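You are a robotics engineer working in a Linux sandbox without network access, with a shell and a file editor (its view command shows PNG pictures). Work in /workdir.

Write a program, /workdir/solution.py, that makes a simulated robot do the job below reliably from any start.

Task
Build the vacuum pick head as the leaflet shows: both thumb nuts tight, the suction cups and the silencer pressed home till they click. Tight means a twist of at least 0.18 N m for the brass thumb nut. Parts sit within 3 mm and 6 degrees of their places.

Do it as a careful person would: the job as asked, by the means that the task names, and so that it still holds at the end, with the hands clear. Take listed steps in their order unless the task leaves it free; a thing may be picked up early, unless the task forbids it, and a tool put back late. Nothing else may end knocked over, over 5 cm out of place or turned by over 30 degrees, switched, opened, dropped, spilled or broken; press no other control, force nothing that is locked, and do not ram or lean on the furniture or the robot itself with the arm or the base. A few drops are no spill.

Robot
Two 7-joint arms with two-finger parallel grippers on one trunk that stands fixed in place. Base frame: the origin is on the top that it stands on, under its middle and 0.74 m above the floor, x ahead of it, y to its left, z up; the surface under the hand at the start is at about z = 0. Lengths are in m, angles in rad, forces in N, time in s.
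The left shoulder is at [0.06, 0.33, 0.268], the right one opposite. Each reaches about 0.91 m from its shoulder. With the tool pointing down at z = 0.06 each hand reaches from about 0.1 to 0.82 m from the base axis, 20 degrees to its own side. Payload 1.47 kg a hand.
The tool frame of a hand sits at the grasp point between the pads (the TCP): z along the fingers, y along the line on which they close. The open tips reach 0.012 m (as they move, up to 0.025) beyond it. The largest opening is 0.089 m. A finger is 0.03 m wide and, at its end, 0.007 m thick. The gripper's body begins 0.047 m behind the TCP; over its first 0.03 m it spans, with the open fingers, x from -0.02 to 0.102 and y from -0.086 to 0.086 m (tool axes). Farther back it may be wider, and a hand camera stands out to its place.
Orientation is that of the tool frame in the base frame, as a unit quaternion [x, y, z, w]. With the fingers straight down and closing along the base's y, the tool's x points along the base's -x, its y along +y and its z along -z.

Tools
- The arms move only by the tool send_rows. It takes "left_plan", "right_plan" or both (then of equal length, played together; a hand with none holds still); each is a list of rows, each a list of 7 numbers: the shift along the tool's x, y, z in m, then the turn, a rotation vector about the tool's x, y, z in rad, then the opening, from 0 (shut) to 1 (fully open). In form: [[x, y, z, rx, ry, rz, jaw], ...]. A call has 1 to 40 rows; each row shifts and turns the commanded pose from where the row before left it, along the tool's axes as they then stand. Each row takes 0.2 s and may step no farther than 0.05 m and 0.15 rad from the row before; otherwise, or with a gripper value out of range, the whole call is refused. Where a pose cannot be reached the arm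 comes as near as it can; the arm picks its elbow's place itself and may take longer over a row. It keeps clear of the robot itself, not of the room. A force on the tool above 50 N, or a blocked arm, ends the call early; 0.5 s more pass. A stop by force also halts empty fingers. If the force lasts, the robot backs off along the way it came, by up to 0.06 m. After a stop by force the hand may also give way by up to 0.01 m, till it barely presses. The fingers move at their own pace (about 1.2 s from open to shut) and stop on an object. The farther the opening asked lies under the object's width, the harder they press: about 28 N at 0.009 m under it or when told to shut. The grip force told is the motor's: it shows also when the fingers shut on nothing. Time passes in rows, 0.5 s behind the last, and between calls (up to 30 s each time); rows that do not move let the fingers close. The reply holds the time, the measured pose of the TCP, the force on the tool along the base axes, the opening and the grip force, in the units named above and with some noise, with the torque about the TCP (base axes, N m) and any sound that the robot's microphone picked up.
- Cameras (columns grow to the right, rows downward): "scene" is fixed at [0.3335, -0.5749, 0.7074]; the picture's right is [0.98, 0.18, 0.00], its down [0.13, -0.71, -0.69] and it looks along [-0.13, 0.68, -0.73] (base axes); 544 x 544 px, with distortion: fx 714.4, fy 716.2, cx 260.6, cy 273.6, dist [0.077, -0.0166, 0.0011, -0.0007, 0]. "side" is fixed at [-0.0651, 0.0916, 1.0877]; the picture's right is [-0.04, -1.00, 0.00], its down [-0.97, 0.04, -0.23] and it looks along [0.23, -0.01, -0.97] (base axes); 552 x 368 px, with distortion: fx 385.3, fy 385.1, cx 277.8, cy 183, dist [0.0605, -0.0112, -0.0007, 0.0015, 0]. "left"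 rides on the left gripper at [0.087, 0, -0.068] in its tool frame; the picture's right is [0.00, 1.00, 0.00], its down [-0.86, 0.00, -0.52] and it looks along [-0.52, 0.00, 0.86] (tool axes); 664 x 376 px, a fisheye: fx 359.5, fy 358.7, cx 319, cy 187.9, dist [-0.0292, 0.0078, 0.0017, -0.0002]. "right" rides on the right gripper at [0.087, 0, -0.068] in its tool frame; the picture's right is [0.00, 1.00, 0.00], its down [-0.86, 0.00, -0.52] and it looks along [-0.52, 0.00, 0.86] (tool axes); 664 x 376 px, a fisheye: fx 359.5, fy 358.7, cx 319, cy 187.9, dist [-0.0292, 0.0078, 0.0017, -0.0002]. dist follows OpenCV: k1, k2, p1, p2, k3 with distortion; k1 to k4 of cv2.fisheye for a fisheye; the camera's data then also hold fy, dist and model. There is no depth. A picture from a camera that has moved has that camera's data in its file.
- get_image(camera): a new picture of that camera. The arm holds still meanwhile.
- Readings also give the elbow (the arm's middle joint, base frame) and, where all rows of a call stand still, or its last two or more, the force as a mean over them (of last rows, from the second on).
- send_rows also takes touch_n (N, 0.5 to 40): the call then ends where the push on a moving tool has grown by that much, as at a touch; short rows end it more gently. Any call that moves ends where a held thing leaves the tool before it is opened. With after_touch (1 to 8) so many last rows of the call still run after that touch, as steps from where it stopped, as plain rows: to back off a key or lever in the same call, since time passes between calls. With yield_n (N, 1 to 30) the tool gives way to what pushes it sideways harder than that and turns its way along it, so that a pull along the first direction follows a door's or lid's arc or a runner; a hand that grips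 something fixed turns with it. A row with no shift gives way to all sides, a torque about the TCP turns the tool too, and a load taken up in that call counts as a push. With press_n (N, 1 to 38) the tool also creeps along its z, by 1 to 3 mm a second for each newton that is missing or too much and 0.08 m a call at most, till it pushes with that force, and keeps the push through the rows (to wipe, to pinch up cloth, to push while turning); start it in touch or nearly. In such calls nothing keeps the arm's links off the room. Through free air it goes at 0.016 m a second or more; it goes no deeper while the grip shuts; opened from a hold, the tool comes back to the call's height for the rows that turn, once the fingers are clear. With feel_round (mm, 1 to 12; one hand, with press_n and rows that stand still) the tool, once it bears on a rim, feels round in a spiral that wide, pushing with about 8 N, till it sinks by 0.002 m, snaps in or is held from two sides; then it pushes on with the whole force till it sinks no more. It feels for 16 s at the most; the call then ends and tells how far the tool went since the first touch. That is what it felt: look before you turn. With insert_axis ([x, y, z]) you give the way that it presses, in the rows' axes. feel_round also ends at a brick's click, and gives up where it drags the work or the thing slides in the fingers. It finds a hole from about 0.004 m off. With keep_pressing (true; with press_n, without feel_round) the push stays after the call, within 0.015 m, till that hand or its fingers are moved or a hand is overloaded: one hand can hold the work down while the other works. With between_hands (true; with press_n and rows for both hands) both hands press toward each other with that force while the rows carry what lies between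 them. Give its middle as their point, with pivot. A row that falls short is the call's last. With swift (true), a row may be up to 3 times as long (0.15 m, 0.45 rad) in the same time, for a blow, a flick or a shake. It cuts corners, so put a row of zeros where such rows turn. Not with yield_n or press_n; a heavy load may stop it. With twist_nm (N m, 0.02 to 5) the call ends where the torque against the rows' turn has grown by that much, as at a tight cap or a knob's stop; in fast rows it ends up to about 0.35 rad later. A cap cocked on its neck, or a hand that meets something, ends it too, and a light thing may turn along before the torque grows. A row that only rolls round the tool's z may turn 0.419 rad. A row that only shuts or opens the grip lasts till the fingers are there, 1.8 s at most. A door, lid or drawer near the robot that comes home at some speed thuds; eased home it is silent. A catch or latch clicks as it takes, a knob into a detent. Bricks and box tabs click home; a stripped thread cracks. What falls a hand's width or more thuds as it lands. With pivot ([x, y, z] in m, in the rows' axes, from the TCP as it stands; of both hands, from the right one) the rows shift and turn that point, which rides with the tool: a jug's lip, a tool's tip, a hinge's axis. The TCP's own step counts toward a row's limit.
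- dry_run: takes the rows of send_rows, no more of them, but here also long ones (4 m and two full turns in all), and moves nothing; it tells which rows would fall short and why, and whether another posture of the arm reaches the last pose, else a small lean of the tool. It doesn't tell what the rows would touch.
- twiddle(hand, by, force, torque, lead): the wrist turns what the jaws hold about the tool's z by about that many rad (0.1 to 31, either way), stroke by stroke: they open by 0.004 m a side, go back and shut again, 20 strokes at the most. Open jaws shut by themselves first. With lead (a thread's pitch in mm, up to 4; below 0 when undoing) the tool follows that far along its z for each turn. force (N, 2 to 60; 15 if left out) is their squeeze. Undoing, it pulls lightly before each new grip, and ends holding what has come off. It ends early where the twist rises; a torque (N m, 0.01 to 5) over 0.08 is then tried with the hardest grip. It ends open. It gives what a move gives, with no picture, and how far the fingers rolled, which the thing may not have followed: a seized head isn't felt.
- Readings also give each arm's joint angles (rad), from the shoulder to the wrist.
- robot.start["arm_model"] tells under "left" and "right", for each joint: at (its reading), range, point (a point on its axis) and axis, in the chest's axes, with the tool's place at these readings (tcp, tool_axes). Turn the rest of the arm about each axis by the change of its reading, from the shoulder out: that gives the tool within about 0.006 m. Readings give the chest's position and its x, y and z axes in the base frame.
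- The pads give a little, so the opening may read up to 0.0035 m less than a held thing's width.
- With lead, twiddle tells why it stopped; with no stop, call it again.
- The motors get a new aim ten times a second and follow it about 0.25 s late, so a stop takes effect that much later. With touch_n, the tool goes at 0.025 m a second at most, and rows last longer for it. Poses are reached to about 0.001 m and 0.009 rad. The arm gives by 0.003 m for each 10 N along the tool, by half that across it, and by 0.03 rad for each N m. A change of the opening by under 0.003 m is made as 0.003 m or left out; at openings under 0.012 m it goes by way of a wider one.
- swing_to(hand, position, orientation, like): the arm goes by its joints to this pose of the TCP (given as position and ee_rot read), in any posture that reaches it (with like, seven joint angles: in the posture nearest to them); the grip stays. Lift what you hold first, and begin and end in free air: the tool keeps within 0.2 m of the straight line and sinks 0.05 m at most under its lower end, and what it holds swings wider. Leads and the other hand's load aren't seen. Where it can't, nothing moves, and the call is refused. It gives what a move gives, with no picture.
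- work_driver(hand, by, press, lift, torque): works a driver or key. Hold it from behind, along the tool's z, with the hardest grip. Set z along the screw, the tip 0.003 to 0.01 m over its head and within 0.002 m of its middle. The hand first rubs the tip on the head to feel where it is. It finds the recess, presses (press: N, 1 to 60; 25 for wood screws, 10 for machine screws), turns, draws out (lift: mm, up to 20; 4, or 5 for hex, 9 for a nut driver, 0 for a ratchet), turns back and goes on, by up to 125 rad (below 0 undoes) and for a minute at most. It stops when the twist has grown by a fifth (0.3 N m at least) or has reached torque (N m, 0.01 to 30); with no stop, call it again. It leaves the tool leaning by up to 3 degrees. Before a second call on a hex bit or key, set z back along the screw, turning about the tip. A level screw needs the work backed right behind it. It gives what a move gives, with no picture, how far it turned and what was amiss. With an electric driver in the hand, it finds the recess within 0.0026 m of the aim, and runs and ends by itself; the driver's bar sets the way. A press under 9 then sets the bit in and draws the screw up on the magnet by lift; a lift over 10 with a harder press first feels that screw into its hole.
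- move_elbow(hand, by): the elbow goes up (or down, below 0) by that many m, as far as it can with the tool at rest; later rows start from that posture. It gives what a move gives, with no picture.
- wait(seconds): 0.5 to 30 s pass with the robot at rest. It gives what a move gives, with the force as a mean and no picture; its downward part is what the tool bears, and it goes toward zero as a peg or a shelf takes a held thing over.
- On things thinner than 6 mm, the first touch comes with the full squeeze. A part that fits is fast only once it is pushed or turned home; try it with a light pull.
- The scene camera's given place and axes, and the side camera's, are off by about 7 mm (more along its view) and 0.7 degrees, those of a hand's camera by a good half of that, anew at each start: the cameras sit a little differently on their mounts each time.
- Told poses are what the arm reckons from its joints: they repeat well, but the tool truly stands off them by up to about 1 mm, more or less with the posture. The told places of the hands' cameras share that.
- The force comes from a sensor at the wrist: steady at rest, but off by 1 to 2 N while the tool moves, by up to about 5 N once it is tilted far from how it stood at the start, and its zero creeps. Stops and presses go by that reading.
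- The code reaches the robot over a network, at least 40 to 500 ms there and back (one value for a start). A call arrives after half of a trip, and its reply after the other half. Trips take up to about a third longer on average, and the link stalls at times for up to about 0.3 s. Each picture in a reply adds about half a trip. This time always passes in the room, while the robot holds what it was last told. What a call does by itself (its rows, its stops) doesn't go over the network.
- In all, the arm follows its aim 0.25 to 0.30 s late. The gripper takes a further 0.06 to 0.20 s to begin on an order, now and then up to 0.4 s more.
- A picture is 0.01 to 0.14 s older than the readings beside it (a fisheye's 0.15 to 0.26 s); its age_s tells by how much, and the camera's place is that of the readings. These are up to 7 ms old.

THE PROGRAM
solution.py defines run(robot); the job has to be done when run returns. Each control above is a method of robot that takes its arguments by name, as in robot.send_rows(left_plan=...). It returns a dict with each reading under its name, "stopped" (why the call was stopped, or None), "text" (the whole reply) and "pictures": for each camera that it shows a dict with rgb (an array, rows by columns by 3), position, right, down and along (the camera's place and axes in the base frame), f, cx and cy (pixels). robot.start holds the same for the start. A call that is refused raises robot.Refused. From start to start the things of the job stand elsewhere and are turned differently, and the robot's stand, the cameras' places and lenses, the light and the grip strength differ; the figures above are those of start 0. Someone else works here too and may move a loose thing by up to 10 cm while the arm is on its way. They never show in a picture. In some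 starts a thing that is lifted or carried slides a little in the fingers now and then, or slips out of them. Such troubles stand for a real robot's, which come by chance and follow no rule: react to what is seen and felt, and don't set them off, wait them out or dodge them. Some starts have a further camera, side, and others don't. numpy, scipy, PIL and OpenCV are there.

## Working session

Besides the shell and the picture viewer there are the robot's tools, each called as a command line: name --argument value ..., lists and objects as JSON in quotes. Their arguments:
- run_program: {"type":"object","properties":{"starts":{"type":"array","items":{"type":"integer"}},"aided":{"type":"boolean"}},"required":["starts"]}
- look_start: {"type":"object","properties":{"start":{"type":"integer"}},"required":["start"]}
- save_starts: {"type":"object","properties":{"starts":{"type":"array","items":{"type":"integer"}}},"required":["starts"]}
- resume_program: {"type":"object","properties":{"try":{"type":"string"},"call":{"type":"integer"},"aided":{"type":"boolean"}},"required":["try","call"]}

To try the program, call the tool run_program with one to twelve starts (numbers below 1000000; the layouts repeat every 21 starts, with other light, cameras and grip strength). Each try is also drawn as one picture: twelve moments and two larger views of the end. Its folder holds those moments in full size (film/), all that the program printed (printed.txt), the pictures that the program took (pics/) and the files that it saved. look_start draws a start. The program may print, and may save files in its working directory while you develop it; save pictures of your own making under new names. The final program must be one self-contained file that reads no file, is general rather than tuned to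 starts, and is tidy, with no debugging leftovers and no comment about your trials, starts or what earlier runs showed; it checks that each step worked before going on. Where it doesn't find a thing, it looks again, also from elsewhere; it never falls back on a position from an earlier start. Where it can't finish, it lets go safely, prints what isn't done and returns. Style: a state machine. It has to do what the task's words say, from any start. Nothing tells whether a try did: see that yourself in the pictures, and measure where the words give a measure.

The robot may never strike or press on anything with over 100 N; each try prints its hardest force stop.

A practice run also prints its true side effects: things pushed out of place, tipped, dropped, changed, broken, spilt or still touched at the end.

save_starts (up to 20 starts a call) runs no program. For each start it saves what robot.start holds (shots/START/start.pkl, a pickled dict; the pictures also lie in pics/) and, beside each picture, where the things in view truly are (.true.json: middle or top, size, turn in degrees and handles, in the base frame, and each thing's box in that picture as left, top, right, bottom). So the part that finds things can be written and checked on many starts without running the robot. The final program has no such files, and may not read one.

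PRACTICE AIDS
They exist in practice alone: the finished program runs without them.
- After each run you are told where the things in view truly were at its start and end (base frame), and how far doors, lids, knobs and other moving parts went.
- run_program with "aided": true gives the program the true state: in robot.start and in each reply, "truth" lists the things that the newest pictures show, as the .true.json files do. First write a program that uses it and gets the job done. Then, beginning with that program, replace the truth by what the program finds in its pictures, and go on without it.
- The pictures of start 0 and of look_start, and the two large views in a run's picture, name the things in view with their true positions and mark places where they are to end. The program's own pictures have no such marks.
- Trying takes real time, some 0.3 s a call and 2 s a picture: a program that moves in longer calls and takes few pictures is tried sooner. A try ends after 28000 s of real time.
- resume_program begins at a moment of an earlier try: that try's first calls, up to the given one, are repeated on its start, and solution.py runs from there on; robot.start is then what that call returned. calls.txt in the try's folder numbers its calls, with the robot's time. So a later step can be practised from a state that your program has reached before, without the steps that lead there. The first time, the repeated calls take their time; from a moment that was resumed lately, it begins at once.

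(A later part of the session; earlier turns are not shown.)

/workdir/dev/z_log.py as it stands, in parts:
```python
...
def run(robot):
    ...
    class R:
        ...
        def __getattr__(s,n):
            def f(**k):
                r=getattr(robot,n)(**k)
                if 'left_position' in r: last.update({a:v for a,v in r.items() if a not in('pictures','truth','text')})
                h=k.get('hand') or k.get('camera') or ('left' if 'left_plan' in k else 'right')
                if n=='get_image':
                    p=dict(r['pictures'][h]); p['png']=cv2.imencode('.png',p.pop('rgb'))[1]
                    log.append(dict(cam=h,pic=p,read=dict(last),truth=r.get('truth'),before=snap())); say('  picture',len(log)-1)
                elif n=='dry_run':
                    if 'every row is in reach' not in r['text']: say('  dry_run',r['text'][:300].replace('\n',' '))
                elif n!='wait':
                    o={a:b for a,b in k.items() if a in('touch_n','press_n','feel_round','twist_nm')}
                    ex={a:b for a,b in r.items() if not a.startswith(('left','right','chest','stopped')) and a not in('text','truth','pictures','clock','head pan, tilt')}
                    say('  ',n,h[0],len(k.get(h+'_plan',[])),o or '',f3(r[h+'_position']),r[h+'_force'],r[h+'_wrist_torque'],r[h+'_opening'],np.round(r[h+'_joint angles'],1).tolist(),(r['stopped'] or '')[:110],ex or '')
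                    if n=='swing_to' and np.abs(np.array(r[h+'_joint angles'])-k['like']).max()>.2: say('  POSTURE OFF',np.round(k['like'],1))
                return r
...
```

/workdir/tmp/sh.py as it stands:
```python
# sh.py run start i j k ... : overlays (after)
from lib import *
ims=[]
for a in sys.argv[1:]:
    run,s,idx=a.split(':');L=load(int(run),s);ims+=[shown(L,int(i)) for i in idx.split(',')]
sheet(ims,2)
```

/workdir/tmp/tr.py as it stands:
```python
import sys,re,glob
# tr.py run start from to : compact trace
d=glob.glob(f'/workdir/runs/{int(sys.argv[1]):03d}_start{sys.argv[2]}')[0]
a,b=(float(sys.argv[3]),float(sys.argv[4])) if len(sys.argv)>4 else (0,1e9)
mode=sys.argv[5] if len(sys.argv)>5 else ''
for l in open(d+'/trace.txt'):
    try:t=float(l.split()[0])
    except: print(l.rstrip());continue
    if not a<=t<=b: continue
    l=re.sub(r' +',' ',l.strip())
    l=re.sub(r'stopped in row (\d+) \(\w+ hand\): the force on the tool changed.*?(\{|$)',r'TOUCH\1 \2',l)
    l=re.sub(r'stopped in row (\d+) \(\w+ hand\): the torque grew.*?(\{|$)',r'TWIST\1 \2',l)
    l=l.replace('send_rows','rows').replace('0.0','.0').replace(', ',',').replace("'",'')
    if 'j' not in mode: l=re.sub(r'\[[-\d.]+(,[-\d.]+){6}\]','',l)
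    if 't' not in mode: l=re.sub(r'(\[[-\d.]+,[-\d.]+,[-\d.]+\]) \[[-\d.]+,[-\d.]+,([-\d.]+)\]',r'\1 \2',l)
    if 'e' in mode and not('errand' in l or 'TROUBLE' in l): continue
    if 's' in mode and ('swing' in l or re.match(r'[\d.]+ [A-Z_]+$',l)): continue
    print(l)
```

```bash
cd /workdir/tmp; python tr.py 29 158 0 2000 e | cut -c1-170 | awk 'NR%2==0' | head -30; grep -n "above 50\|50 N\|blocked" ../runs/029_start158/trace.txt | cut -c1-260; grep -c . ../runs/029_start158/trace.txt; grep stopped ../runs/029_start158/trace.txt | grep -v "changed by as much\|torque grew" | cut -c1-300
```

```text
222.6 errand left gasket att 0 -> DRAG cost 0.4 open .030 lean 0 [0.3094 -.0862 .0575] [0.3360 -.0442 .0166] cpu 1.1
258.7 errand left suction cup att 0 -> aside cost 1.3 open .031 lean 0 [0.3488 .0672 .0361] [0.2400 .0800 .0000] cpu 1.1
283.0 errand left suction cup att 1 -> DRAG cost 0.5 open .030 lean 0 [0.3097 -.0685 .0384] [0.2797 -.0392 .0075] cpu 0.8
312.7 errand left suction cup att 1 -> DRAG cost 0.5 open .030 lean 0 [0.3039 -.0685 .0384] [0.3501 -.0709 .0075] cpu 0.7
343.5 errand left suction cup att 1 -> DRAG cost 0.5 open .030 lean 0 [0.3194 -.0663 .0384] [0.2753 -.0508 .0075] cpu 0.8
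379.7 errand left suction cup att 1 -> DRAG cost 0.5 open .030 lean 0 [0.3016 -.0585 .0384] [0.3476 -.0609 .0075] cpu 0.7
407.7 errand left suction cup att 1 -> DRAG cost 1.2 open .030 lean 0 [0.3106 -.0580 .0384] [0.2802 -.0286 .0075] cpu 0.7
440.9 errand left thumb nut att 0 -> aside cost 0.6 open .044 lean 0 [0.3084 0.1063 .0269] [0.2800 0.1400 .0000] cpu 0.7
452.6 errand left suction cup att 1 -> DRAG cost 1.0 open .030 lean 0 [0.3084 -.0558 .0384] [0.3550 -.0583 .0075] cpu 0.7
479.1 errand left suction cup att 2 -> aside cost 16.8 open .031 lean -30 [0.3263 -.0687 .0344] [0.4400 -0.1400 .0250] cpu 4.9
511.3 errand left gasket att 0 -> gasket over the studs cost 1.7 open .064 lean -15 [0.3319 -.0172 .0255] [0.3695 -0.1214 .0239] cpu 1.4
537.6 errand left cup plate att 0 -> cup plate over the studs cost 2.4 open .064 lean -15 [0.1443 0.5591 .0396] [0.3674 -0.1217 .0279] cpu 1.7
572.1 errand left thumb nut att 0 -> thumb nut 1 tight cost 1.2 open .044 lean 0 [0.3042 0.1903 .0319] [0.3188 -0.2058 .0361] cpu 0.3
675.0 errand left suction cup att 0 -> aside cost 2.3 open .031 lean -15 [.0817 .0536 .0491] [0.3200 -.0200 .0000] cpu 1.4
700.4 errand left thumb nut att 0 -> aside cost 1.9 open .044 lean -15 [.0827 .0554 .0299] [0.2600 0.1400 .0000] cpu 2.1
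726.6 errand left thumb nut att 0 -> thumb nut 2 tight cost 1.2 open .044 lean 0 [0.3000 .0601 .0319] [0.4173 -.0372 .0355] cpu 0.4
820.4 errand left suction cup att 0 -> suction cup 1 clicked home cost 1.4 open .031 lean 0 [0.2230 -.0049 .0519] [0.3423 -0.1638 .0394] cpu 0.5
861.6 errand left suction cup att 0 -> suction cup 2 clicked home cost 1.3 open .031 lean 0 [0.2405 .0802 .0361] [0.3560 -0.1421 .0400] cpu 0.4
899.0 errand left suction cup att 0 -> suction cup 3 clicked home cost 1.6 open .031 lean -15 [.0859 -.0490 .0331] [0.3683 -0.1205 .0396] cpu 0.4
941.7 errand left suction cup att 0 -> suction cup 4 clicked home cost 1.2 open .031 lean 0 [0.1812 0.1002 .0361] [0.3815 -.0986 .0395] cpu 0.3
977.8 errand right suction cup att 2 -> aside cost 8.2 open .031 lean -30 [0.4418 -0.1580 .0299] [0.4368 -0.2321 .0075] cpu 5.2
1023.7 errand right suction cup att 1 -> aside cost 1.8 open .031 lean 60 [0.5032 -0.2764 .0260] [0.5000 -0.2200 .0000] cpu 1.9
1055.8 errand right suction cup att 0 -> suction cup 5 clicked home cost 1.2 open .031 lean 0 [0.5007 -0.2204 .0361] [0.3947 -.0776 .0402] cpu 0.4
1085.0 errand right silencer att 0 -> silencer clicked home cost 1.2 open .031 lean -15 [0.1660 -0.1652 .0441] [0.4417 .0058 .0158] cpu 0.3
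205:  421.6    send_rows l 3 {'touch_n': 15} [0.2991 -0.0402 0.0382] [-0.5, 1.9, 2.7] [0.01, -0.05, 0.01] 0.0 [1.0, 0.2, 0.0, 2.4, -0.0, 0.5, -1.6] stopped in row 3 (left hand): the force on the tool passed its limit at 50 N (the readings are from after the  {
206:  422.4    send_rows l 1  [0.2991 -0.0410 0.0382] [-0.3, 2.3, 2.9] [-0.02, -0.05, 0.02] 0.0 [1.0, 0.2, 0.0, 2.4, -0.0, 0.5, -1.5]  {'stops so far': '1, the hardest at 50 N'}
207:  423.3    send_rows l 1  [0.2994 -0.0411 0.0382] [-0.8, 2.2, 5.1] [0.01, -0.02, 0.02] 0.0 [1.0, 0.2, 0.0, 2.4, -0.0, 0.5, -1.5]  {'stops so far': '1, the hardest at 50 N'}
208:  424.2    send_rows l 1  [0.3002 -0.0414 0.0383] [-0.8, 2.8, 6.9] [0.04, -0.06, 0.01] 0.0 [1.0, 0.2, 0.0, 2.4, -0.0, 0.5, -1.5]  {'stops so far': '1, the hardest at 50 N'}
209:  425.4    send_rows l 3 {'touch_n': 15} [0.2933 -0.0330 0.0350] [0.2, 0.2, 0.1] [-0.03, 0.03, 0.0] 0.0 [1.0, 0.2, 0.0, 2.4, -0.0, 0.5, -1.6]  {'stops so far': '1, the hardest at 50 N'}
210:  427.2    send_rows l 6 {'touch_n': 3} [0.2939 -0.0333 0.0280] [-0.3, 0.4, 0.2] [-0.09, -0.05, 0.0] 0.0 [1.0, 0.2, 0.0, 2.4, -0.0, 0.5, -1.5] stopped in row 6 (left hand): the force on the tool changed by as much as was asked; the commanded pose now li {'
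211:  428.3    send_rows l 2  [0.2940 -0.0335 0.0279] [-1.1, 1.9, 4.4] [-0.05, 0.0, -0.01] 0.0 [1.0, 0.2, 0.0, 2.4, -0.0, 0.5, -1.5]  {'stops so far': '1, the hardest at 50 N'}
212:  429.1    send_rows l 1  [0.2943 -0.0338 0.0278] [-1.3, 2.2, 6.7] [-0.02, 0.02, -0.02] 0.0 [1.0, 0.3, 0.0, 2.4, -0.0, 0.5, -1.5]  {'stops so far': '1, the hardest at 50 N'}
213:  430.4    send_rows l 3 {'touch_n': 15} [0.2900 -0.0269 0.0280] [0.7, -1.0, 4.7] [-0.09, 0.01, 0.0] 0.0 [1.0, 0.2, 0.0, 2.4, -0.0, 0.5, -1.5]  {'stops so far': '1, the hardest at 50 N'}
214:  432.0    send_rows l 5  [0.3105 -0.0571 0.1228] [0.0, 0.3, -0.4] [-0.04, 0.01, 0.0] 0.0 [1.0, 0.1, 0.0, 2.2, 0.0, 0.8, -1.6]  {'stops so far': '1, the hardest at 50 N'}
215:  433.5    send_rows l 1  [0.3109 -0.0573 0.1231] [-0.4, 0.3, -0.1] [-0.05, -0.05, 0.0] 0.03 [1.0, 0.1, 0.0, 2.2, 0.0, 0.8, -1.6]  {'stops so far': '1, the hardest at 50 N'}
220:  438.7    swing_to l 0  [0.3089 0.1050 0.1118] [-0.5, 0.3, -0.1] [-0.04, -0.07, 0.0] 0.03 [0.7, -0.3, -0.0, 2.7, 0.0, 0.7, -0.0]  {'stops so far': '1, the hardest at 50 N'}
221:  439.8    send_rows l 1  [0.3089 0.1050 0.1117] [-0.5, 0.3, -0.1] [-0.05, -0.06, 0.0] 0.0439 [0.7, -0.3, -0.0, 2.7, 0.0, 0.7, -0.0]  {'stops so far': '1, the hardest at 50 N'}
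226:  444.2    send_rows l 4  [0.3081 0.1065 0.0470] [-0.5, -0.2, -0.2] [0.03, -0.06, 0.0] 0.0439 [0.7, -0.1, 0.0, 2.7, 0.0, 0.5, -0.0]  {'stops so far': '1, the hardest at 50 N'}
227:  445.9    send_rows l 5 {'touch_n': 4} [0.3085 0.1061 0.0270] [-0.1, 0.3, 0.1] [-0.04, -0.02, 0.0] 0.0439 [0.7, 0.0, 0.0, 2.7, 0.0, 0.4, -0.0]  {'stops so far': '1, the hardest at 50 N'}
228:  447.3    send_rows l 1  [0.3083 0.1063 0.0267] [0.2, 0.3, 0.2] [-0.05, 0.04, 0.0] 0.0 [0.7, 0.0, 0.0, 2.7, 0.0, 0.4, -0.0]  {'stops so far': '1, the hardest at 50 N'}
231:  450.1    send_rows l 1  [0.3084 0.1062 0.0268] [0.0, 0.3, 0.2] [-0.05, 0.01, 0.0] 0.0437 [0.7, 0.0, 0.0, 2.7, 0.0, 0.4, -0.0]  {'stops so far': '1, the hardest at 50 N'}
232:  451.5    send_rows l 4  [0.3080 0.1068 0.1118] [-0.3, -0.1, -0.3] [0.02, -0.04, -0.01] 0.0437 [0.7, -0.3, 0.0, 2.7, 0.0, 0.7, -0.1]  {'stops so far': '1, the hardest at 50 N'}
237:  456.1    swing_to l 0  [0.3081 -0.0567 0.1232] [-0.1, 0.2, -0.3] [-0.02, 0.0, -0.01] 0.0437 [1.0, 0.1, 0.0, 2.2, -0.0, 0.8, 0.8]  {'stops so far': '1, the hardest at 50 N'}
238:  457.4    send_rows l 1  [0.3081 -0.0565 0.1232] [-0.1, 0.2, -0.2] [-0.03, -0.01, 0.0] 0.0295 [1.0, 0.1, 0.0, 2.2, -0.0, 0.8, 0.8]  {'stops so far': '1, the hardest at 50 N'}
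243:  461.0    send_rows l 1  [0.3081 -0.0565 0.1232] [-0.1, 0.2, -0.2] [-0.03, 0.0, -0.01] 0.0 [1.0, 0.1, 0.0, 2.2, -0.0, 0.8, 0.8]  {'stops so far': '1, the hardest at 50 N'}
244:  462.5    send_rows l 4  [0.3069 -0.0541 0.0531] [-0.1, 0.1, -0.1] [-0.01, 0.0, 0.0] 0.0 [1.0, 0.3, 0.0, 2.3, -0.0, 0.6, 0.8]  {'stops so far': '1, the hardest at 50 N'}
245:  465.1    send_rows l 15 {'touch_n': 3} [0.3071 -0.0548 0.0385] [-0.3, 0.4, 0.5] [-0.03, -0.01, 0.01] 0.0 [1.0, 0.3, 0.0, 2.3, -0.0, 0.6, 0.8] stopped in row 10 (left hand): the force on the tool changed by as much as was asked; the commanded pose now l {
246:  466.0    send_rows l 1  [0.3074 -0.0552 0.0384] [-0.8, 1.2, 3.9] [-0.02, 0.0, 0.0] 0.0 [1.0, 0.3, 0.0, 2.3, -0.0, 0.6, 0.8]  {'stops so far': '1, the hardest at 50 N'}
247:  466.9    send_rows l 1  [0.3074 -0.0552 0.0384] [-0.7, 1.2, 4.0] [-0.01, 0.02, 0.01] 0.0 [1.0, 0.3, 0.0, 2.3, -0.0, 0.6, 0.8]  {'stops so far': '1, the hardest at 50 N'}
248:  467.8    send_rows l 1  [0.3073 -0.0550 0.0383] [-0.9, 0.9, 5.5] [-0.03, 0.0, 0.01] 0.0 [1.0, 0.3, 0.0, 2.3, -0.0, 0.6, 0.8]  {'stops so far': '1, the hardest at 50 N'}
249:  469.0    send_rows l 3 {'touch_n': 15} [0.3171 -0.0549 0.0388] [-1.9, -2.2, 4.8] [-0.07, 0.04, 0.01] 0.0 [0.9, 0.3, 0.0, 2.3, -0.0, 0.6, 0.8]  {'stops so far': '1, the hardest at 50 N'}
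250:  469.9    send_rows l 1  [0.3172 -0.0557 0.0385] [-2.3, -2.2, 5.5] [-0.09, 0.02, 0.02] 0.0 [0.9, 0.3, 0.0, 2.3, -0.0, 0.6, 0.8]  {'stops so far': '1, the hardest at 50 N'}
251:  471.1    send_rows l 3 {'touch_n': 15} [0.3262 -0.0521 0.0385] [-1.6, -0.3, 6.8] [-0.04, 0.12, 0.02] 0.0 [0.9, 0.3, 0.0, 2.3, -0.0, 0.6, 0.8]  {'stops so far': '1, the hardest at 50 N'}
252:  472.4    send_rows l 3 {'touch_n': 15} [0.3358 -0.0515 0.0386] [-3.0, -2.5, 7.6] [-0.11, 0.15, 0.03] 0.0 [0.9, 0.3, 0.0, 2.2, -0.0, 0.6, 0.7]  {'stops so far': '1, the hardest at 50 N'}
253:  473.7    send_rows l 3 {'touch_n': 15} [0.3475 -0.0490 0.0387] [0.1, -2.1, 6.2] [-0.14, 0.02, 0.03] 0.0 [0.9, 0.3, 0.0, 2.2, -0.0, 0.6, 0.7]  {'stops so far': '1, the hardest at 50 N'}
254:  474.9    send_rows l 3 {'touch_n': 15} [0.3563 -0.0441 0.0343] [0.0, 0.1, 0.0] [-0.02, -0.01, -0.01] 0.0 [0.9, 0.3, 0.0, 2.2, -0.0, 0.6, 0.7]  {'stops so far': '1, the hardest at 50 N'}
255:  476.6    send_rows l 5  [0.3070 -0.0541 0.1227] [-0.5, 0.0, 0.0] [0.0, -0.08, -0.01] 0.0 [0.9, 0.1, 0.1, 2.2, -0.0, 0.8, 0.8]  {'stops so far': '1, the hardest at 50 N'}
256:  478.0    send_rows l 1  [0.3075 -0.0541 0.1229] [-0.5, 0.5, -0.1] [-0.06, -0.08, 0.0] 0.03 [0.9, 0.1, 0.1, 2.2, -0.0, 0.8, 0.8]  {'stops so far': '1, the hardest at 50 N'}
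261:  486.4    swing_to l 0  [0.3436 -0.0776 0.1131] [-0.3, 0.0, 0.0] [0.0, -0.04, -0.02] 0.03 [0.9, 0.6, 0.0, 1.5, 0.2, 1.5, 0.3]  {'stops so far': '1, the hardest at 50 N'}
262:  487.3    send_rows l 1  [0.3441 -0.0774 0.1141] [-0.3, 0.2, 0.0] [-0.03, -0.03, -0.01] 0.03 [0.9, 0.6, 0.0, 1.5, 0.2, 1.5, 0.3]  {'stops so far': '1, the hardest at 50 N'}
267:  495.5    send_rows l 4  [0.3358 -0.0740 0.0517] [-0.1, -0.2, 0.2] [0.01, -0.03, -0.02] 0.03 [0.9, 0.7, 0.0, 1.6, 0.2, 1.4, 0.3]  {'stops so far': '1, the hardest at 50 N'}
268:  497.4    send_rows l 6 {'touch_n': 4} [0.3265 -0.0692 0.0344] [-0.4, 0.3, -0.1] [-0.03, -0.05, 0.0] 0.03 [0.9, 0.7, 0.0, 1.7, 0.2, 1.3, 0.3]  {'stops so far': '1, the hardest at 50 N'}
269:  498.8    send_rows l 1  [0.3266 -0.0691 0.0344] [-0.3, 0.1, -0.1] [0.0, -0.02, -0.01] 0.0139 [0.9, 0.7, 0.0, 1.7, 0.2, 1.3, 0.3]  {'stops so far': '1, the hardest at 50 N'}
270:  500.2    send_rows l 4  [0.3443 -0.0777 0.1142] [-0.2, 0.4, -0.1] [-0.06, -0.02, 0.01] 0.0139 [0.8, 0.6, 0.0, 1.5, 0.2, 1.5, 0.3]  {'stops so far': '1, the hardest at 50 N'}
272:  502.0    swing_to l 0  [0.4586 -0.1209 0.1138] [-0.2, 0.4, 0.2] [-0.05, -0.03, 0.03] 0.0139 [0.7, 0.6, 0.0, 1.6, 0.6, 1.1, 1.1]  {'stops so far': '1, the hardest at 50 N'}
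275:  505.0    send_rows l 4  [0.4449 -0.1360 0.0548] [-0.4, 0.2, 0.1] [-0.03, -0.05, 0.03] 0.0139 [0.7, 0.7, 0.0, 1.6, 0.6, 1.0, 1.1]  {'stops so far': '1, the hardest at 50 N'}
276:  507.4    send_rows l 8 {'touch_n': 3} [0.4447 -0.1352 0.0344] [0.0, 0.3, 0.4] [-0.03, 0.0, 0.0] 0.0139 [0.7, 0.7, 0.0, 1.6, 0.6, 0.9, 1.1] stopped in row 8 (left hand): the force on the tool changed by as much as was asked; the commanded pose now li {'st
278:  508.7    send_rows l 1  [0.4447 -0.1352 0.0343] [0.0, 0.3, 0.2] [-0.04, -0.01, 0.02] 0.0307 [0.7, 0.7, 0.0, 1.6, 0.6, 0.9, 1.1]  {'stops so far': '1, the hardest at 50 N'}
279:  510.1    send_rows l 4  [0.4588 -0.1206 0.1134] [-0.4, 0.9, -0.1] [-0.13, -0.03, 0.07] 0.0307 [0.7, 0.6, 0.0, 1.6, 0.6, 1.1, 1.1]  {'stops so far': '1, the hardest at 50 N'}
284:  515.4    swing_to l 0  [0.3337 -0.0073 0.1091] [-0.4, 0.5, -0.3] [-0.09, -0.05, 0.02] 0.0307 [0.8, -0.0, 0.0, 2.5, 0.4, 0.6, 1.8]  {'stops so far': '1, the hardest at 50 N'}
285:  517.0    send_rows l 1  [0.3337 -0.0072 0.1089] [-0.5, 0.7, -0.2] [-0.11, -0.06, 0.02] 0.0641 [0.8, -0.0, 0.0, 2.5, 0.4, 0.6, 1.8]  {'stops so far': '1, the hardest at 50 N'}
290:  520.5    send_rows l 4  [0.3320 -0.0125 0.0452] [0.1, 0.6, 0.2] [-0.08, 0.02, 0.0] 0.0641 [0.8, 0.2, 0.1, 2.5, 0.5, 0.4, 1.7]  {'stops so far': '1, the hardest at 50 N'}
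291:  522.1    send_rows l 5 {'touch_n': 4} [0.3312 -0.0181 0.0255] [0.1, 0.5, 0.4] [-0.06, 0.01, 0.0] 0.0641 [0.8, 0.2, 0.1, 2.5, 0.6, 0.3, 1.7]  {'stops so far': '1, the hardest at 50 N'}
292:  524.1    send_rows l 1  [0.3308 -0.0178 0.0261] [-0.3, 0.6, 0.5] [-0.03, -0.06, 0.0] 0.048 [0.8, 0.2, 0.1, 2.5, 0.6, 0.3, 1.7]  {'stops so far': '1, the hardest at 50 N'}
293:  525.8    send_rows l 4  [0.3330 -0.0073 0.1097] [-0.3, 0.3, -0.4] [-0.05, -0.03, 0.0] 0.048 [0.8, -0.0, 0.0, 2.5, 0.4, 0.6, 1.9]  {'stops so far': '1, the hardest at 50 N'}
295:  526.9    swing_to l 0  [0.3094 -0.0724 0.1339] [0.0, 0.5, -0.2] [-0.07, 0.01, 0.0] 0.048 [0.9, 0.1, 0.1, 2.3, 0.4, 0.7, 1.7]  {'stops so far': '1, the hardest at 50 N'}
298:  530.3    send_rows l 6  [0.3693 -0.1185 0.0864] [-0.3, 0.7, -0.4] [-0.11, -0.04, 0.03] 0.048 [0.9, 0.4, -0.0, 2.0, 0.4, 0.7, 1.6]  {'stops so far': '1, the hardest at 50 N'}
299:  533.8    send_rows l 14 {'touch_n': 3} [0.3696 -0.1185 0.0590] [0.0, 0.6, -0.6] [-0.09, 0.01, 0.01] 0.048 [0.9, 0.4, -0.0, 2.0, 0.4, 0.6, 1.6]  {'stops so far': '1, the hardest at 50 N'}
302:  535.1    send_rows l 1  [0.3700 -0.1186 0.0601] [-0.4, 0.6, 0.0] [-0.1, -0.05, 0.02] 0.0641 [0.9, 0.4, -0.0, 2.0, 0.4, 0.6, 1.6]  {'stops so far': '1, the hardest at 50 N'}
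303:  536.5    send_rows l 4  [0.3744 -0.1093 0.1433] [-0.3, 0.4, 0.2] [-0.05, -0.05, 0.01] 0.0641 [0.9, 0.3, -0.0, 2.0, 0.3, 0.8, 1.7]  {'stops so far': '1, the hardest at 50 N'}
308:  541.3    swing_to l 0  [0.3212 -0.0355 0.3301] [-0.1, 0.5, 0.1] [-0.08, 0.01, 0.01] 0.0641 [0.9, -0.2, -0.0, 2.0, 0.2, 1.3, 1.8]  {'stops so far': '1, the hardest at 50 N'}
309:  543.4    swing_to l 0  [0.4206 0.3801 0.2204] [0.0, 0.3, 0.0] [-0.04, 0.01, -0.01] 0.0641 [-0.2, -0.3, 0.0, 2.3, 0.2, 1.2, 1.0]  {'stops so far': '1, the hardest at 50 N'}
310:  545.4    swing_to l 0  [0.1442 0.5699 0.1235] [-0.1, 0.4, 0.2] [-0.05, -0.01, 0.0] 0.0641 [-1.2, -0.4, -0.0, 2.7, 0.1, 1.1, 0.2]  {'stops so far': '1, the hardest at 50 N'}
315:  550.2    send_rows l 4  [0.1447 0.5641 0.0594] [-0.2, 0.7, -0.1] [-0.11, -0.03, -0.01] 0.0641 [-1.2, -0.2, -0.0, 2.8, 0.1, 0.8, 0.2]  {'stops so far': '1, the hardest at 50 N'}
316:  552.1    send_rows l 6 {'touch_n': 4} [0.1446 0.5587 0.0399] [-0.2, 0.5, 0.1] [-0.07, -0.02, 0.01] 0.0641 [-1.2, -0.2, -0.0, 2.8, 0.1, 0.7, 0.2]  {'stops so far': '1, the hardest at 50 N'}
317:  554.1    send_rows l 1  [0.1444 0.5588 0.0400] [-1.0, 0.8, 0.2] [-0.07, -0.04, 0.02] 0.048 [-1.2, -0.2, -0.1, 2.8, 0.1, 0.7, 0.2]  {'stops so far': '1, the hardest at 50 N'}
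318:  555.6    send_rows l 4  [0.1443 0.5691 0.1243] [-0.3, 0.3, -2.2] [-0.05, -0.04, 0.0] 0.048 [-1.2, -0.4, -0.1, 2.7, 0.1, 1.1, 0.2]  {'stops so far': '1, the hardest at 50 N'}
320:  558.8    swing_to l 0  [0.2154 0.1745 0.1501] [-0.2, 0.0, -2.4] [-0.03, -0.01, -0.01] 0.048 [0.8, -0.9, 0.0, 3.0, 0.0, 1.1, 1.5]  {'stops so far': '1, the hardest at 50 N'}
< truncated lines 89-314 >
...0    send_rows l 1  [0.3810 -0.0988 0.0753] [0.8, -1.8, 0.5] [-0.14, -0.1, 0.02] 0.0151 [0.9, 0.4, 0.0, 2.0, -0.0, 0.8, -1.2]  {'stops so far': '1, the hardest at 50 N'}
659:  975.2    send_rows l 1  [0.3806 -0.0971 0.0742] [-0.3, 0.8, -0.4] [-0.1, -0.04, 0.01] 0.0307 [0.9, 0.4, 0.0, 2.0, -0.0, 0.8, -1.2]  {'stops so far': '1, the hardest at 50 N'}
660:  976.7    send_rows l 4  [0.3796 -0.0969 0.1598] [-0.2, 0.8, -0.4] [-0.1, -0.04, 0.0] 0.0307 [0.9, 0.3, 0.0, 1.9, -0.0, 1.0, -1.2]  {'stops so far': '1, the hardest at 50 N'}
665:  985.6    swing_to l 0  [0.3896 0.3301 0.3301] [-0.4, 0.4, -0.3] [-0.05, -0.05, 0.0] 0.0307 [0.0, -0.5, -0.0, 2.2, 0.0, 1.4, -0.0]  {'stops so far': '1, the hardest at 50 N'}
666:  987.9    swing_to l 0  [0.2098 0.6531 0.3668] [-0.4, 0.5, 0.0] [-0.05, -0.05, 0.0] 0.0307 [-1.1, -0.4, 0.0, 2.0, 0.0, 1.5, -0.0]  {'stops so far': '1, the hardest at 50 N'}
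667:  989.9    swing_to l 0  [-0.1846 0.6205 0.3999] [0.0, 0.4, -0.5] [-0.04, -0.01, 0.0] 0.0307 [-2.2, -0.3, -0.1, 1.9, -0.0, 1.6, 0.0]  {'stops so far': '1, the hardest at 50 N'}
668:  992.9    swing_to r 0  [0.3347 -0.6553 0.2523] [0.4, 0.3, -0.1] [-0.04, 0.07, 0.02] 0.0888 [-1.0, -0.1, -0.0, 2.2, 0.4, 1.2, 0.5]  {'stops so far': '1, the hardest at 50 N'}
669:  995.9    swing_to r 0  [0.4440 -0.1788 0.1093] [0.7, 0.1, -0.4] [0.03, 0.09, 0.05] 0.0888 [-0.1, 0.0, 0.2, 2.4, 0.8, 0.8, 1.0]  {'stops so far': '1, the hardest at 50 N'}
671:  997.7    send_rows r 1  [0.4440 -0.1788 0.1092] [0.5, 0.1, -0.3] [0.01, 0.07, 0.04] 0.0317 [-0.1, 0.0, 0.2, 2.4, 0.8, 0.8, 1.0]  {'stops so far': '1, the hardest at 50 N'}
676: 1006.1    send_rows r 5  [0.4508 -0.1678 0.0470] [0.5, 0.4, -0.1] [-0.03, 0.07, 0.05] 0.0317 [-0.0, 0.3, 0.2, 2.3, 0.7, 0.8, 0.9]  {'stops so far': '1, the hardest at 50 N'}
677: 1007.8    send_rows r 5 {'touch_n': 4} [0.4467 -0.1578 0.0301] [0.5, 0.3, -0.6] [0.01, 0.08, 0.05] 0.0317 [-0.0, 0.3, 0.2, 2.3, 0.7, 0.7, 0.8]  {'stops so far': '1, the hardest at 50 N'}
678: 1009.2    send_rows r 1  [0.4475 -0.1579 0.0299] [0.6, 0.3, -0.5] [0.01, 0.08, 0.05] 0.0137 [-0.0, 0.3, 0.2, 2.3, 0.7, 0.7, 0.8]  {'stops so far': '1, the hardest at 50 N'}
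679: 1011.5    send_rows r 4  [0.4542 -0.1757 0.1093] [0.4, 0.3, -0.4] [-0.01, 0.07, 0.04] 0.0137 [-0.1, 0.1, 0.2, 2.3, 0.6, 0.9, 0.9]  {'stops so far': '1, the hardest at 50 N'}
681: 1014.8    swing_to r 0  [0.5002 -0.2079 0.0918] [0.4, 0.0, 0.0] [-0.01, 0.05, -0.05] 0.0137 [0.7, 0.6, -0.0, 1.8, -0.8, 1.5, 2.6]  {'stops so far': '1, the hardest at 50 N'}
684: 1017.5    send_rows r 3  [0.5004 -0.2415 0.0504] [0.4, 0.3, 0.0] [-0.03, 0.04, -0.04] 0.0137 [0.6, 0.7, -0.0, 1.9, -0.8, 1.4, 2.6]  {'stops so far': '1, the hardest at 50 N'}
685: 1019.7    send_rows r 8 {'touch_n': 3} [0.5001 -0.2414 0.0275] [0.4, 0.1, 0.1] [0.0, 0.05, -0.04] 0.0137 [0.6, 0.7, -0.0, 1.8, -0.8, 1.4, 2.6]  {'stops so far': '1, the hardest at 50 N'}
687: 1021.0    send_rows r 1  [0.5001 -0.2414 0.0275] [0.4, 0.0, 0.3] [0.02, 0.05, -0.03] 0.0312 [0.6, 0.7, -0.0, 1.8, -0.8, 1.4, 2.6]  {'stops so far': '1, the hardest at 50 N'}
688: 1022.6    send_rows r 4  [0.4999 -0.2075 0.0932] [0.6, -0.1, 0.1] [0.0, 0.06, -0.06] 0.0312 [0.7, 0.6, -0.0, 1.8, -0.7, 1.5, 2.6]  {'stops so far': '1, the hardest at 50 N'}
693: 1029.7    swing_to r 0  [0.3899 -0.3301 0.3300] [0.8, 0.0, -0.5] [0.0, 0.12, 0.01] 0.0312 [0.0, -0.5, -0.0, 2.2, -0.0, 1.4, 0.0]  {'stops so far': '1, the hardest at 50 N'}
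694: 1033.4    swing_to r 0  [0.5078 -0.3106 0.0907] [0.4, 0.5, -0.7] [0.07, 0.05, 0.06] 0.0312 [-0.4, 0.5, 0.0, 2.0, 0.9, 1.4, -2.6]  {'stops so far': '1, the hardest at 50 N'}
699: 1037.3    send_rows r 4  [0.5049 -0.2930 0.0365] [0.5, 0.5, -0.6] [0.07, 0.05, 0.07] 0.0312 [-0.4, 0.6, 0.1, 2.0, 0.9, 1.3, -2.6]  {'stops so far': '1, the hardest at 50 N'}
700: 1039.2    send_rows r 6 {'touch_n': 4} [0.5031 -0.2755 0.0260] [0.5, 0.5, -0.5] [0.04, 0.04, 0.06] 0.0312 [-0.4, 0.6, 0.1, 2.0, 0.9, 1.3, -2.6]  {'stops so far': '1, the hardest at 50 N'}
701: 1040.7    send_rows r 1  [0.5031 -0.2756 0.0259] [0.4, 0.6, -0.8] [0.07, 0.04, 0.06] 0.0144 [-0.4, 0.6, 0.1, 2.0, 0.9, 1.3, -2.6]  {'stops so far': '1, the hardest at 50 N'}
702: 1041.9    send_rows r 3  [0.5070 -0.3104 0.0910] [0.4, 0.4, -0.7] [0.06, 0.05, 0.05] 0.0144 [-0.4, 0.5, 0.0, 2.0, 0.9, 1.4, -2.6]  {'stops so far': '1, the hardest at 50 N'}
704: 1044.5    swing_to r 0  [0.2802 -0.3300 0.1495] [0.7, 0.2, -0.3] [-0.03, 0.11, 0.01] 0.0144 [0.0, -0.9, -0.0, 3.0, -0.0, 1.1, -1.6]  {'stops so far': '1, the hardest at 50 N'}
705: 1046.6    swing_to r 0  [0.4904 -0.1828 0.1091] [0.5, 0.1, -0.2] [-0.03, 0.08, -0.03] 0.0144 [0.6, 0.2, -0.0, 2.2, -0.6, 1.0, -0.9]  {'stops so far': '1, the hardest at 50 N'}
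708: 1049.5    send_rows r 4  [0.4948 -0.2025 0.0492] [0.7, 0.4, 0.0] [-0.05, 0.12, -0.05] 0.0144 [0.5, 0.3, -0.0, 2.2, -0.7, 0.9, -0.8]  {'stops so far': '1, the hardest at 50 N'}
709: 1052.0    send_rows r 8 {'touch_n': 3} [0.4956 -0.2022 0.0294] [0.4, 0.1, 0.7] [-0.02, 0.1, -0.03] 0.0144 [0.5, 0.4, -0.0, 2.2, -0.7, 0.8, -0.8] stopped in row 8 (right hand): the force on the tool changed by as much as was asked; the commanded pose now l
711: 1053.2    send_rows r 1  [0.4955 -0.2022 0.0294] [0.5, 0.1, 0.1] [-0.02, 0.08, -0.03] 0.0307 [0.5, 0.4, -0.0, 2.2, -0.7, 0.8, -0.8]  {'stops so far': '1, the hardest at 50 N'}
712: 1054.7    send_rows r 4  [0.4898 -0.1831 0.1095] [0.6, 0.0, -0.2] [-0.04, 0.09, -0.04] 0.0307 [0.5, 0.2, 0.0, 2.2, -0.6, 1.0, -0.9]  {'stops so far': '1, the hardest at 50 N'}
717: 1058.0    swing_to r 0  [0.5011 -0.2201 0.1208] [0.7, 0.8, -0.2] [-0.08, 0.08, 0.01] 0.0307 [0.3, 0.1, -0.1, 2.3, 0.0, 0.8, -0.5]  {'stops so far': '1, the hardest at 50 N'}
722: 1061.1    send_rows r 4  [0.5001 -0.2195 0.0562] [0.6, 0.4, -0.4] [-0.06, 0.1, 0.02] 0.0307 [0.2, 0.2, 0.0, 2.3, -0.0, 0.6, -0.5]  {'stops so far': '1, the hardest at 50 N'}
723: 1063.0    send_rows r 6 {'touch_n': 4} [0.5001 -0.2196 0.0358] [0.6, 0.1, 0.0] [-0.02, 0.09, 0.01] 0.0307 [0.2, 0.3, 0.0, 2.3, -0.0, 0.5, -0.5]  {'stops so far': '1, the hardest at 50 N'}
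724: 1064.6    send_rows r 1  [0.5002 -0.2196 0.0359] [0.8, 0.1, -0.1] [-0.01, 0.11, 0.01] 0.0139 [0.2, 0.3, 0.0, 2.3, -0.0, 0.5, -0.5]  {'stops so far': '1, the hardest at 50 N'}
725: 1066.1    send_rows r 4  [0.5000 -0.2194 0.1214] [0.7, 0.2, -0.3] [-0.02, 0.11, 0.0] 0.0144 [0.2, 0.1, 0.0, 2.3, -0.0, 0.8, -0.5]  {'stops so far': '1, the hardest at 50 N'}
727: 1068.2    swing_to r 0  [0.3946 -0.0780 0.1604] [0.8, 0.2, -0.4] [-0.03, 0.11, 0.01] 0.0139 [0.6, -0.1, -0.0, 2.3, -0.0, 0.9, -0.4]  {'stops so far': '1, the hardest at 50 N'}
730: 1072.1    send_rows r 5  [0.3929 -0.0771 0.0904] [0.5, 0.0, -0.1] [0.0, 0.07, 0.0] 0.0144 [0.6, 0.1, 0.0, 2.4, -0.0, 0.7, -0.4]  {'stops so far': '1, the hardest at 50 N'}
731: 1074.6    send_rows r 9 {'touch_n': 3} [0.3935 -0.0774 0.0741] [0.8, 0.2, -0.2] [0.0, 0.1, 0.01] 0.0144 [0.6, 0.1, 0.0, 2.4, -0.0, 0.6, -0.4]  {'stops so far': '1, the hardest at 50 N'}
733: 1075.7    send_rows r 2  [0.3942 -0.0770 0.0738] [-1.2, -0.7, 8.0] [-0.03, 0.18, 0.01] 0.0144 [0.6, 0.1, 0.0, 2.4, -0.0, 0.6, -0.4]  {'stops so far': '1, the hardest at 50 N'}
734: 1076.7    send_rows r 2  [0.3943 -0.0769 0.0735] [-4.1, -6.1, 22.0] [-0.13, 0.19, -0.01] 0.0144 [0.6, 0.1, 0.0, 2.4, -0.0, 0.6, -0.4]  {'heard': 'snap', 'stops so far': '1, the hardest at 50 N'}
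735: 1077.8    send_rows r 2  [0.3939 -0.0773 0.0730] [0.8, -0.9, 5.2] [-0.02, 0.13, 0.01] 0.0144 [0.6, 0.1, 0.0, 2.4, -0.0, 0.6, -0.4]  {'stops so far': '1, the hardest at 50 N'}
736: 1078.6    send_rows r 1  [0.3939 -0.0773 0.0730] [1.4, 2.0, 1.8] [0.04, 0.1, 0.0] 0.0144 [0.6, 0.1, 0.0, 2.4, -0.0, 0.6, -0.4]  {'stops so far': '1, the hardest at 50 N'}
737: 1079.5    send_rows r 1  [0.3939 -0.0773 0.0730] [1.5, 2.4, 2.1] [0.04, 0.08, 0.0] 0.0144 [0.6, 0.1, 0.0, 2.4, -0.0, 0.6, -0.4]  {'stops so far': '1, the hardest at 50 N'}
738: 1080.3    send_rows r 1  [0.3939 -0.0773 0.0730] [2.6, 3.0, -0.3] [0.08, 0.08, 0.0] 0.0144 [0.6, 0.1, 0.0, 2.4, -0.0, 0.6, -0.4]  {'stops so far': '1, the hardest at 50 N'}
739: 1081.2    send_rows r 1  [0.3939 -0.0773 0.0730] [1.3, 0.9, 0.5] [0.06, 0.07, 0.01] 0.0144 [0.6, 0.1, 0.0, 2.4, -0.0, 0.6, -0.4]  {'stops so far': '1, the hardest at 50 N'}
742: 1082.4    send_rows r 1  [0.3939 -0.0773 0.0729] [0.9, 0.1, -0.1] [-0.01, 0.13, 0.01] 0.0312 [0.6, 0.1, 0.0, 2.4, -0.0, 0.6, -0.4]  {'stops so far': '1, the hardest at 50 N'}
743: 1083.9    send_rows r 4  [0.3932 -0.0773 0.1586] [0.5, 0.2, -0.1] [-0.03, 0.07, 0.0] 0.0312 [0.6, -0.1, 0.0, 2.3, 0.0, 0.9, -0.4]  {'stops so far': '1, the hardest at 50 N'}
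748: 1087.0    swing_to r 0  [0.1661 -0.1551 0.1280] [0.7, 0.1, 0.0] [-0.02, 0.11, -0.02] 0.0312 [1.1, -0.6, 0.0, 2.9, -0.1, 1.1, -0.4]  {'stops so far': '1, the hardest at 50 N'}
753: 1090.2    send_rows r 4  [0.1648 -0.1609 0.0631] [0.6, 0.1, -0.1] [-0.01, 0.1, -0.02] 0.0312 [1.1, -0.4, 0.0, 3.0, -0.1, 0.9, -0.4]  {'stops so far': '1, the hardest at 50 N'}
754: 1092.0    send_rows r 6 {'touch_n': 4} [0.1650 -0.1657 0.0448] [0.5, 0.1, 0.0] [-0.02, 0.07, -0.01] 0.0312 [1.1, -0.4, 0.0, 3.0, -0.1, 0.8, -0.3]  {'stops so far': '1, the hardest at 50 N'}
755: 1093.5    send_rows r 1  [0.1648 -0.1660 0.0446] [0.5, -0.1, -0.1] [0.01, 0.09, -0.01] 0.0156 [1.1, -0.4, 0.0, 3.0, -0.1, 0.8, -0.3]  {'stops so far': '1, the hardest at 50 N'}
756: 1095.0    send_rows r 4  [0.1649 -0.1559 0.1288] [0.5, 0.1, -0.3] [-0.03, 0.07, -0.01] 0.0156 [1.1, -0.6, 0.0, 2.9, -0.1, 1.1, -0.4]  {'stops so far': '1, the hardest at 50 N'}
758: 1097.0    swing_to r 0  [0.4319 0.0157 0.1445] [0.4, -0.1, -0.1] [0.01, 0.08, -0.01] 0.0156 [0.9, 0.2, -0.0, 2.0, -0.3, 0.9, -1.3]  {'stops so far': '1, the hardest at 50 N'}
761: 1100.1    send_rows r 5  [0.4395 0.0077 0.0754] [0.4, 0.3, -0.1] [-0.05, 0.07, -0.01] 0.0156 [0.8, 0.4, -0.0, 2.1, -0.4, 0.8, -1.3]  {'stops so far': '1, the hardest at 50 N'}
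762: 1102.1    send_rows r 9 {'touch_n': 3} [0.4391 0.0082 0.0677] [-0.4, -0.3, 0.6] [0.04, 0.12, 0.01] 0.0156 [0.8, 0.4, -0.0, 2.1, -0.4, 0.7, -1.3] stopped in row 7 (right hand): the force on the tool changed by as much as was asked; the commanded pose now l
763: 1103.2    send_rows r 2  [0.4392 0.0082 0.0679] [-0.2, -0.2, 3.3] [0.0, 0.12, 0.0] 0.0156 [0.8, 0.4, -0.0, 2.1, -0.4, 0.7, -1.3]  {'stops so far': '1, the hardest at 50 N'}
764: 1104.0    send_rows r 1  [0.4392 0.0083 0.0679] [-1.5, -1.5, 7.5] [-0.05, 0.17, -0.01] 0.0156 [0.8, 0.4, -0.0, 2.1, -0.4, 0.7, -1.3]  {'stops so far': '1, the hardest at 50 N'}
765: 1106.8    send_rows r 5 {'press_n': 26, 'feel_round': 4} [0.4388 0.0081 0.0610] [-0.1, -0.5, 1.9] [-0.03, 0.12, -0.01] 0.0156 [0.8, 0.4, -0.0, 2.1, -0.4, 0.7, -1.2] stopped in row 5 (right hand): it sank and bears again, or is held from two sides; the com
766: 1107.6    send_rows r 1  [0.4388 0.0081 0.0610] [0.2, -0.1, 0.2] [0.01, 0.08, 0.0] 0.0156 [0.8, 0.4, -0.0, 2.1, -0.4, 0.7, -1.2]  {'stops so far': '1, the hardest at 50 N'}
768: 1108.7    send_rows r 2  [0.4388 0.0083 0.0609] [-1.6, -2.0, 6.3] [-0.08, 0.17, -0.02] 0.0156 [0.8, 0.4, -0.0, 2.1, -0.4, 0.7, -1.2]  {'stops so far': '1, the hardest at 50 N'}
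769: 1109.7    send_rows r 2  [0.4389 0.0085 0.0608] [-4.7, -5.0, 14.4] [-0.21, 0.25, -0.03] 0.0156 [0.8, 0.4, -0.0, 2.1, -0.4, 0.7, -1.2]  {'stops so far': '1, the hardest at 50 N'}
770: 1110.8    send_rows r 2  [0.4389 0.0085 0.0607] [-6.6, -6.6, 21.8] [-0.28, 0.3, -0.04] 0.0156 [0.8, 0.4, -0.0, 2.1, -0.4, 0.7, -1.2]  {'stops so far': '1, the hardest at 50 N'}
771: 1111.6    send_rows r 1  [0.4388 0.0085 0.0607] [-6.0, -7.0, 24.5] [-0.31, 0.24, -0.04] 0.0156 [0.8, 0.4, -0.0, 2.1, -0.4, 0.7, -1.2]  {'stops so far': '1, the hardest at 50 N'}
772: 1112.5    send_rows r 1  [0.4388 0.0084 0.0606] [-4.7, -5.5, 23.9] [-0.26, 0.23, -0.03] 0.0156 [0.8, 0.4, -0.0, 2.1, -0.4, 0.7, -1.2]  {'stops so far': '1, the hardest at 50 N'}
773: 1113.3    send_rows r 1  [0.4387 0.0083 0.0606] [-4.0, -4.5, 24.5] [-0.23, 0.21, -0.02] 0.0156 [0.8, 0.4, -0.0, 2.1, -0.4, 0.7, -1.2]  {'stops so far': '1, the hardest at 50 N'}
774: 1114.4    send_rows r 2  [0.4384 0.0079 0.0584] [-4.4, -4.5, 27.1] [-0.31, 0.2, -0.03] 0.0156 [0.8, 0.4, -0.0, 2.1, -0.4, 0.7, -1.2]  {'heard': 'snap', 'stops so far': '1, the hardest at 50 N'}
775: 1115.4    send_rows r 2  [0.4384 0.0079 0.0583] [-1.0, -0.8, 19.4] [-0.18, 0.14, 0.01] 0.0156 [0.8, 0.4, -0.0, 2.1, -0.4, 0.7, -1.2]  {'stops so far': '1, the hardest at 50 N'}
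776: 1116.5    send_rows r 2  [0.4383 0.0078 0.0583] [2.0, 2.5, 10.9] [-0.07, 0.01, 0.02] 0.0156 [0.8, 0.4, -0.0, 2.1, -0.4, 0.7, -1.2]  {'stops so far': '1, the hardest at 50 N'}
777: 1117.5    send_rows r 2  [0.4384 0.0078 0.0583] [4.3, 4.1, 3.7] [0.01, -0.02, 0.03] 0.0156 [0.8, 0.4, -0.0, 2.1, -0.4, 0.7, -1.2]  {'stops so far': '1, the hardest at 50 N'}
778: 1118.4    send_rows r 1  [0.4379 0.0075 0.0583] [4.7, 5.1, 0.1] [0.02, -0.02, 0.04] 0.0156 [0.8, 0.4, -0.0, 2.1, -0.4, 0.7, -1.2]  {'stops so far': '1, the hardest at 50 N'}
779: 1119.2    send_rows r 1  [0.4379 0.0076 0.0583] [4.4, 4.2, 0.6] [0.02, -0.05, 0.03] 0.0156 [0.8, 0.4, -0.0, 2.1, -0.4, 0.7, -1.2]  {'stops so far': '1, the hardest at 50 N'}
780: 1120.1    send_rows r 1  [0.4380 0.0076 0.0583] [1.6, 2.6, 2.0] [0.02, -0.01, 0.02] 0.0156 [0.8, 0.4, -0.0, 2.1, -0.4, 0.7, -1.2]  {'stops so far': '1, the hardest at 50 N'}
781: 1121.0    send_rows r 1  [0.4380 0.0076 0.0583] [2.4, 3.1, 0.4] [0.08, 0.02, 0.02] 0.0156 [0.8, 0.4, -0.0, 2.1, -0.4, 0.7, -1.2]  {'stops so far': '1, the hardest at 50 N'}
784: 1122.4    send_rows r 1  [0.4373 0.0062 0.0571] [0.4, -0.1, -0.1] [0.01, 0.08, 0.0] 0.0312 [0.8, 0.4, -0.0, 2.1, -0.4, 0.7, -1.2]  {'stops so far': '1, the hardest at 50 N'}
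785: 1124.0    send_rows r 4  [0.4290 0.0131 0.1412] [0.5, 0.2, -0.1] [-0.04, 0.09, -0.02] 0.0312 [0.8, 0.2, 0.0, 2.0, -0.3, 0.9, -1.3]  {'stops so far': '1, the hardest at 50 N'}
789: 1127.8    swing_to r 0  [0.4307 -0.5457 0.2523] [0.5, 0.1, 0.0] [-0.01, 0.07, -0.01] 0.0312 [-0.4, -0.1, -0.0, 2.1, -0.2, 1.2, -0.6]  {'stops so far': '1, the hardest at 50 N'}
790: 1130.2    swing_to r 0  [0.0026 -0.6551 0.3304] [0.5, -0.2, -0.4] [0.02, 0.09, 0.0] 0.0312 [-1.8, -0.5, 0.0, 2.2, 0.0, 1.4, -0.0]  {'stops so far': '1, the hardest at 50 N'}
791: 1131.7    swing_to r 0  [-0.1847 -0.6208 0.4006] [0.6, 0.1, -0.1] [-0.02, 0.1, 0.0] 0.0312 [-2.2, -0.3, -0.1, 1.8, -0.0, 1.6, 0.0]  {'stops so far': '1, the hardest at 50 N'}
791
  421.6    send_rows l 3 {'touch_n': 15} [0.2991 -0.0402 0.0382] [-0.5, 1.9, 2.7] [0.01, -0.05, 0.01] 0.0 [1.0, 0.2, 0.0, 2.4, -0.0, 0.5, -1.6] stopped in row 3 (left hand): the force on the tool passed its limit at 50 N (the readings are from after the  {'stops so far': '1, the hardest at 50 N'}
 1106.8    send_rows r 5 {'press_n': 26, 'feel_round': 4} [0.4388 0.0081 0.0610] [-0.1, -0.5, 1.9] [-0.03, 0.12, -0.01] 0.0156 [0.8, 0.4, -0.0, 2.1, -0.4, 0.7, -1.2] stopped in row 5 (right hand): it sank and bears again, or is held from two sides; the commanded pose is now t {'the right tool went s
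```

```bash
cd /workdir/tmp; export OMP_NUM_THREADS=1; sed -i "s/ex={a:b for a,b in r.items() if not a.startswith(('left','right','chest','stopped'))/ex={a:b for a,b in r.items() if not a.startswith(('left','right','chest','stop'))/" ../dev/z_log.py; grep -E "picture|errand" ../runs/029_start158/trace.txt | cut -c1-70 | head -44 | grep -B1 errand | grep picture | tr -s ' \n' ' '; python sh.py 29:158:5,6,10,14,19,23
```

```text
 215.5 picture 5 222.6 picture 6 251.6 picture 7 258.7 picture 8 277.7 picture 10 283.0 picture 11 307.5 picture 12 312.7 picture 13 339.0 picture 14 343.5 picture 15 370.7 picture 16 379.7 picture 17 403.4 picture 18 407.7 picture 19 434.6 picture 20 440.9 picture 21 452.6 picture 22 458.5 picture 23 479.1 picture 24 
```

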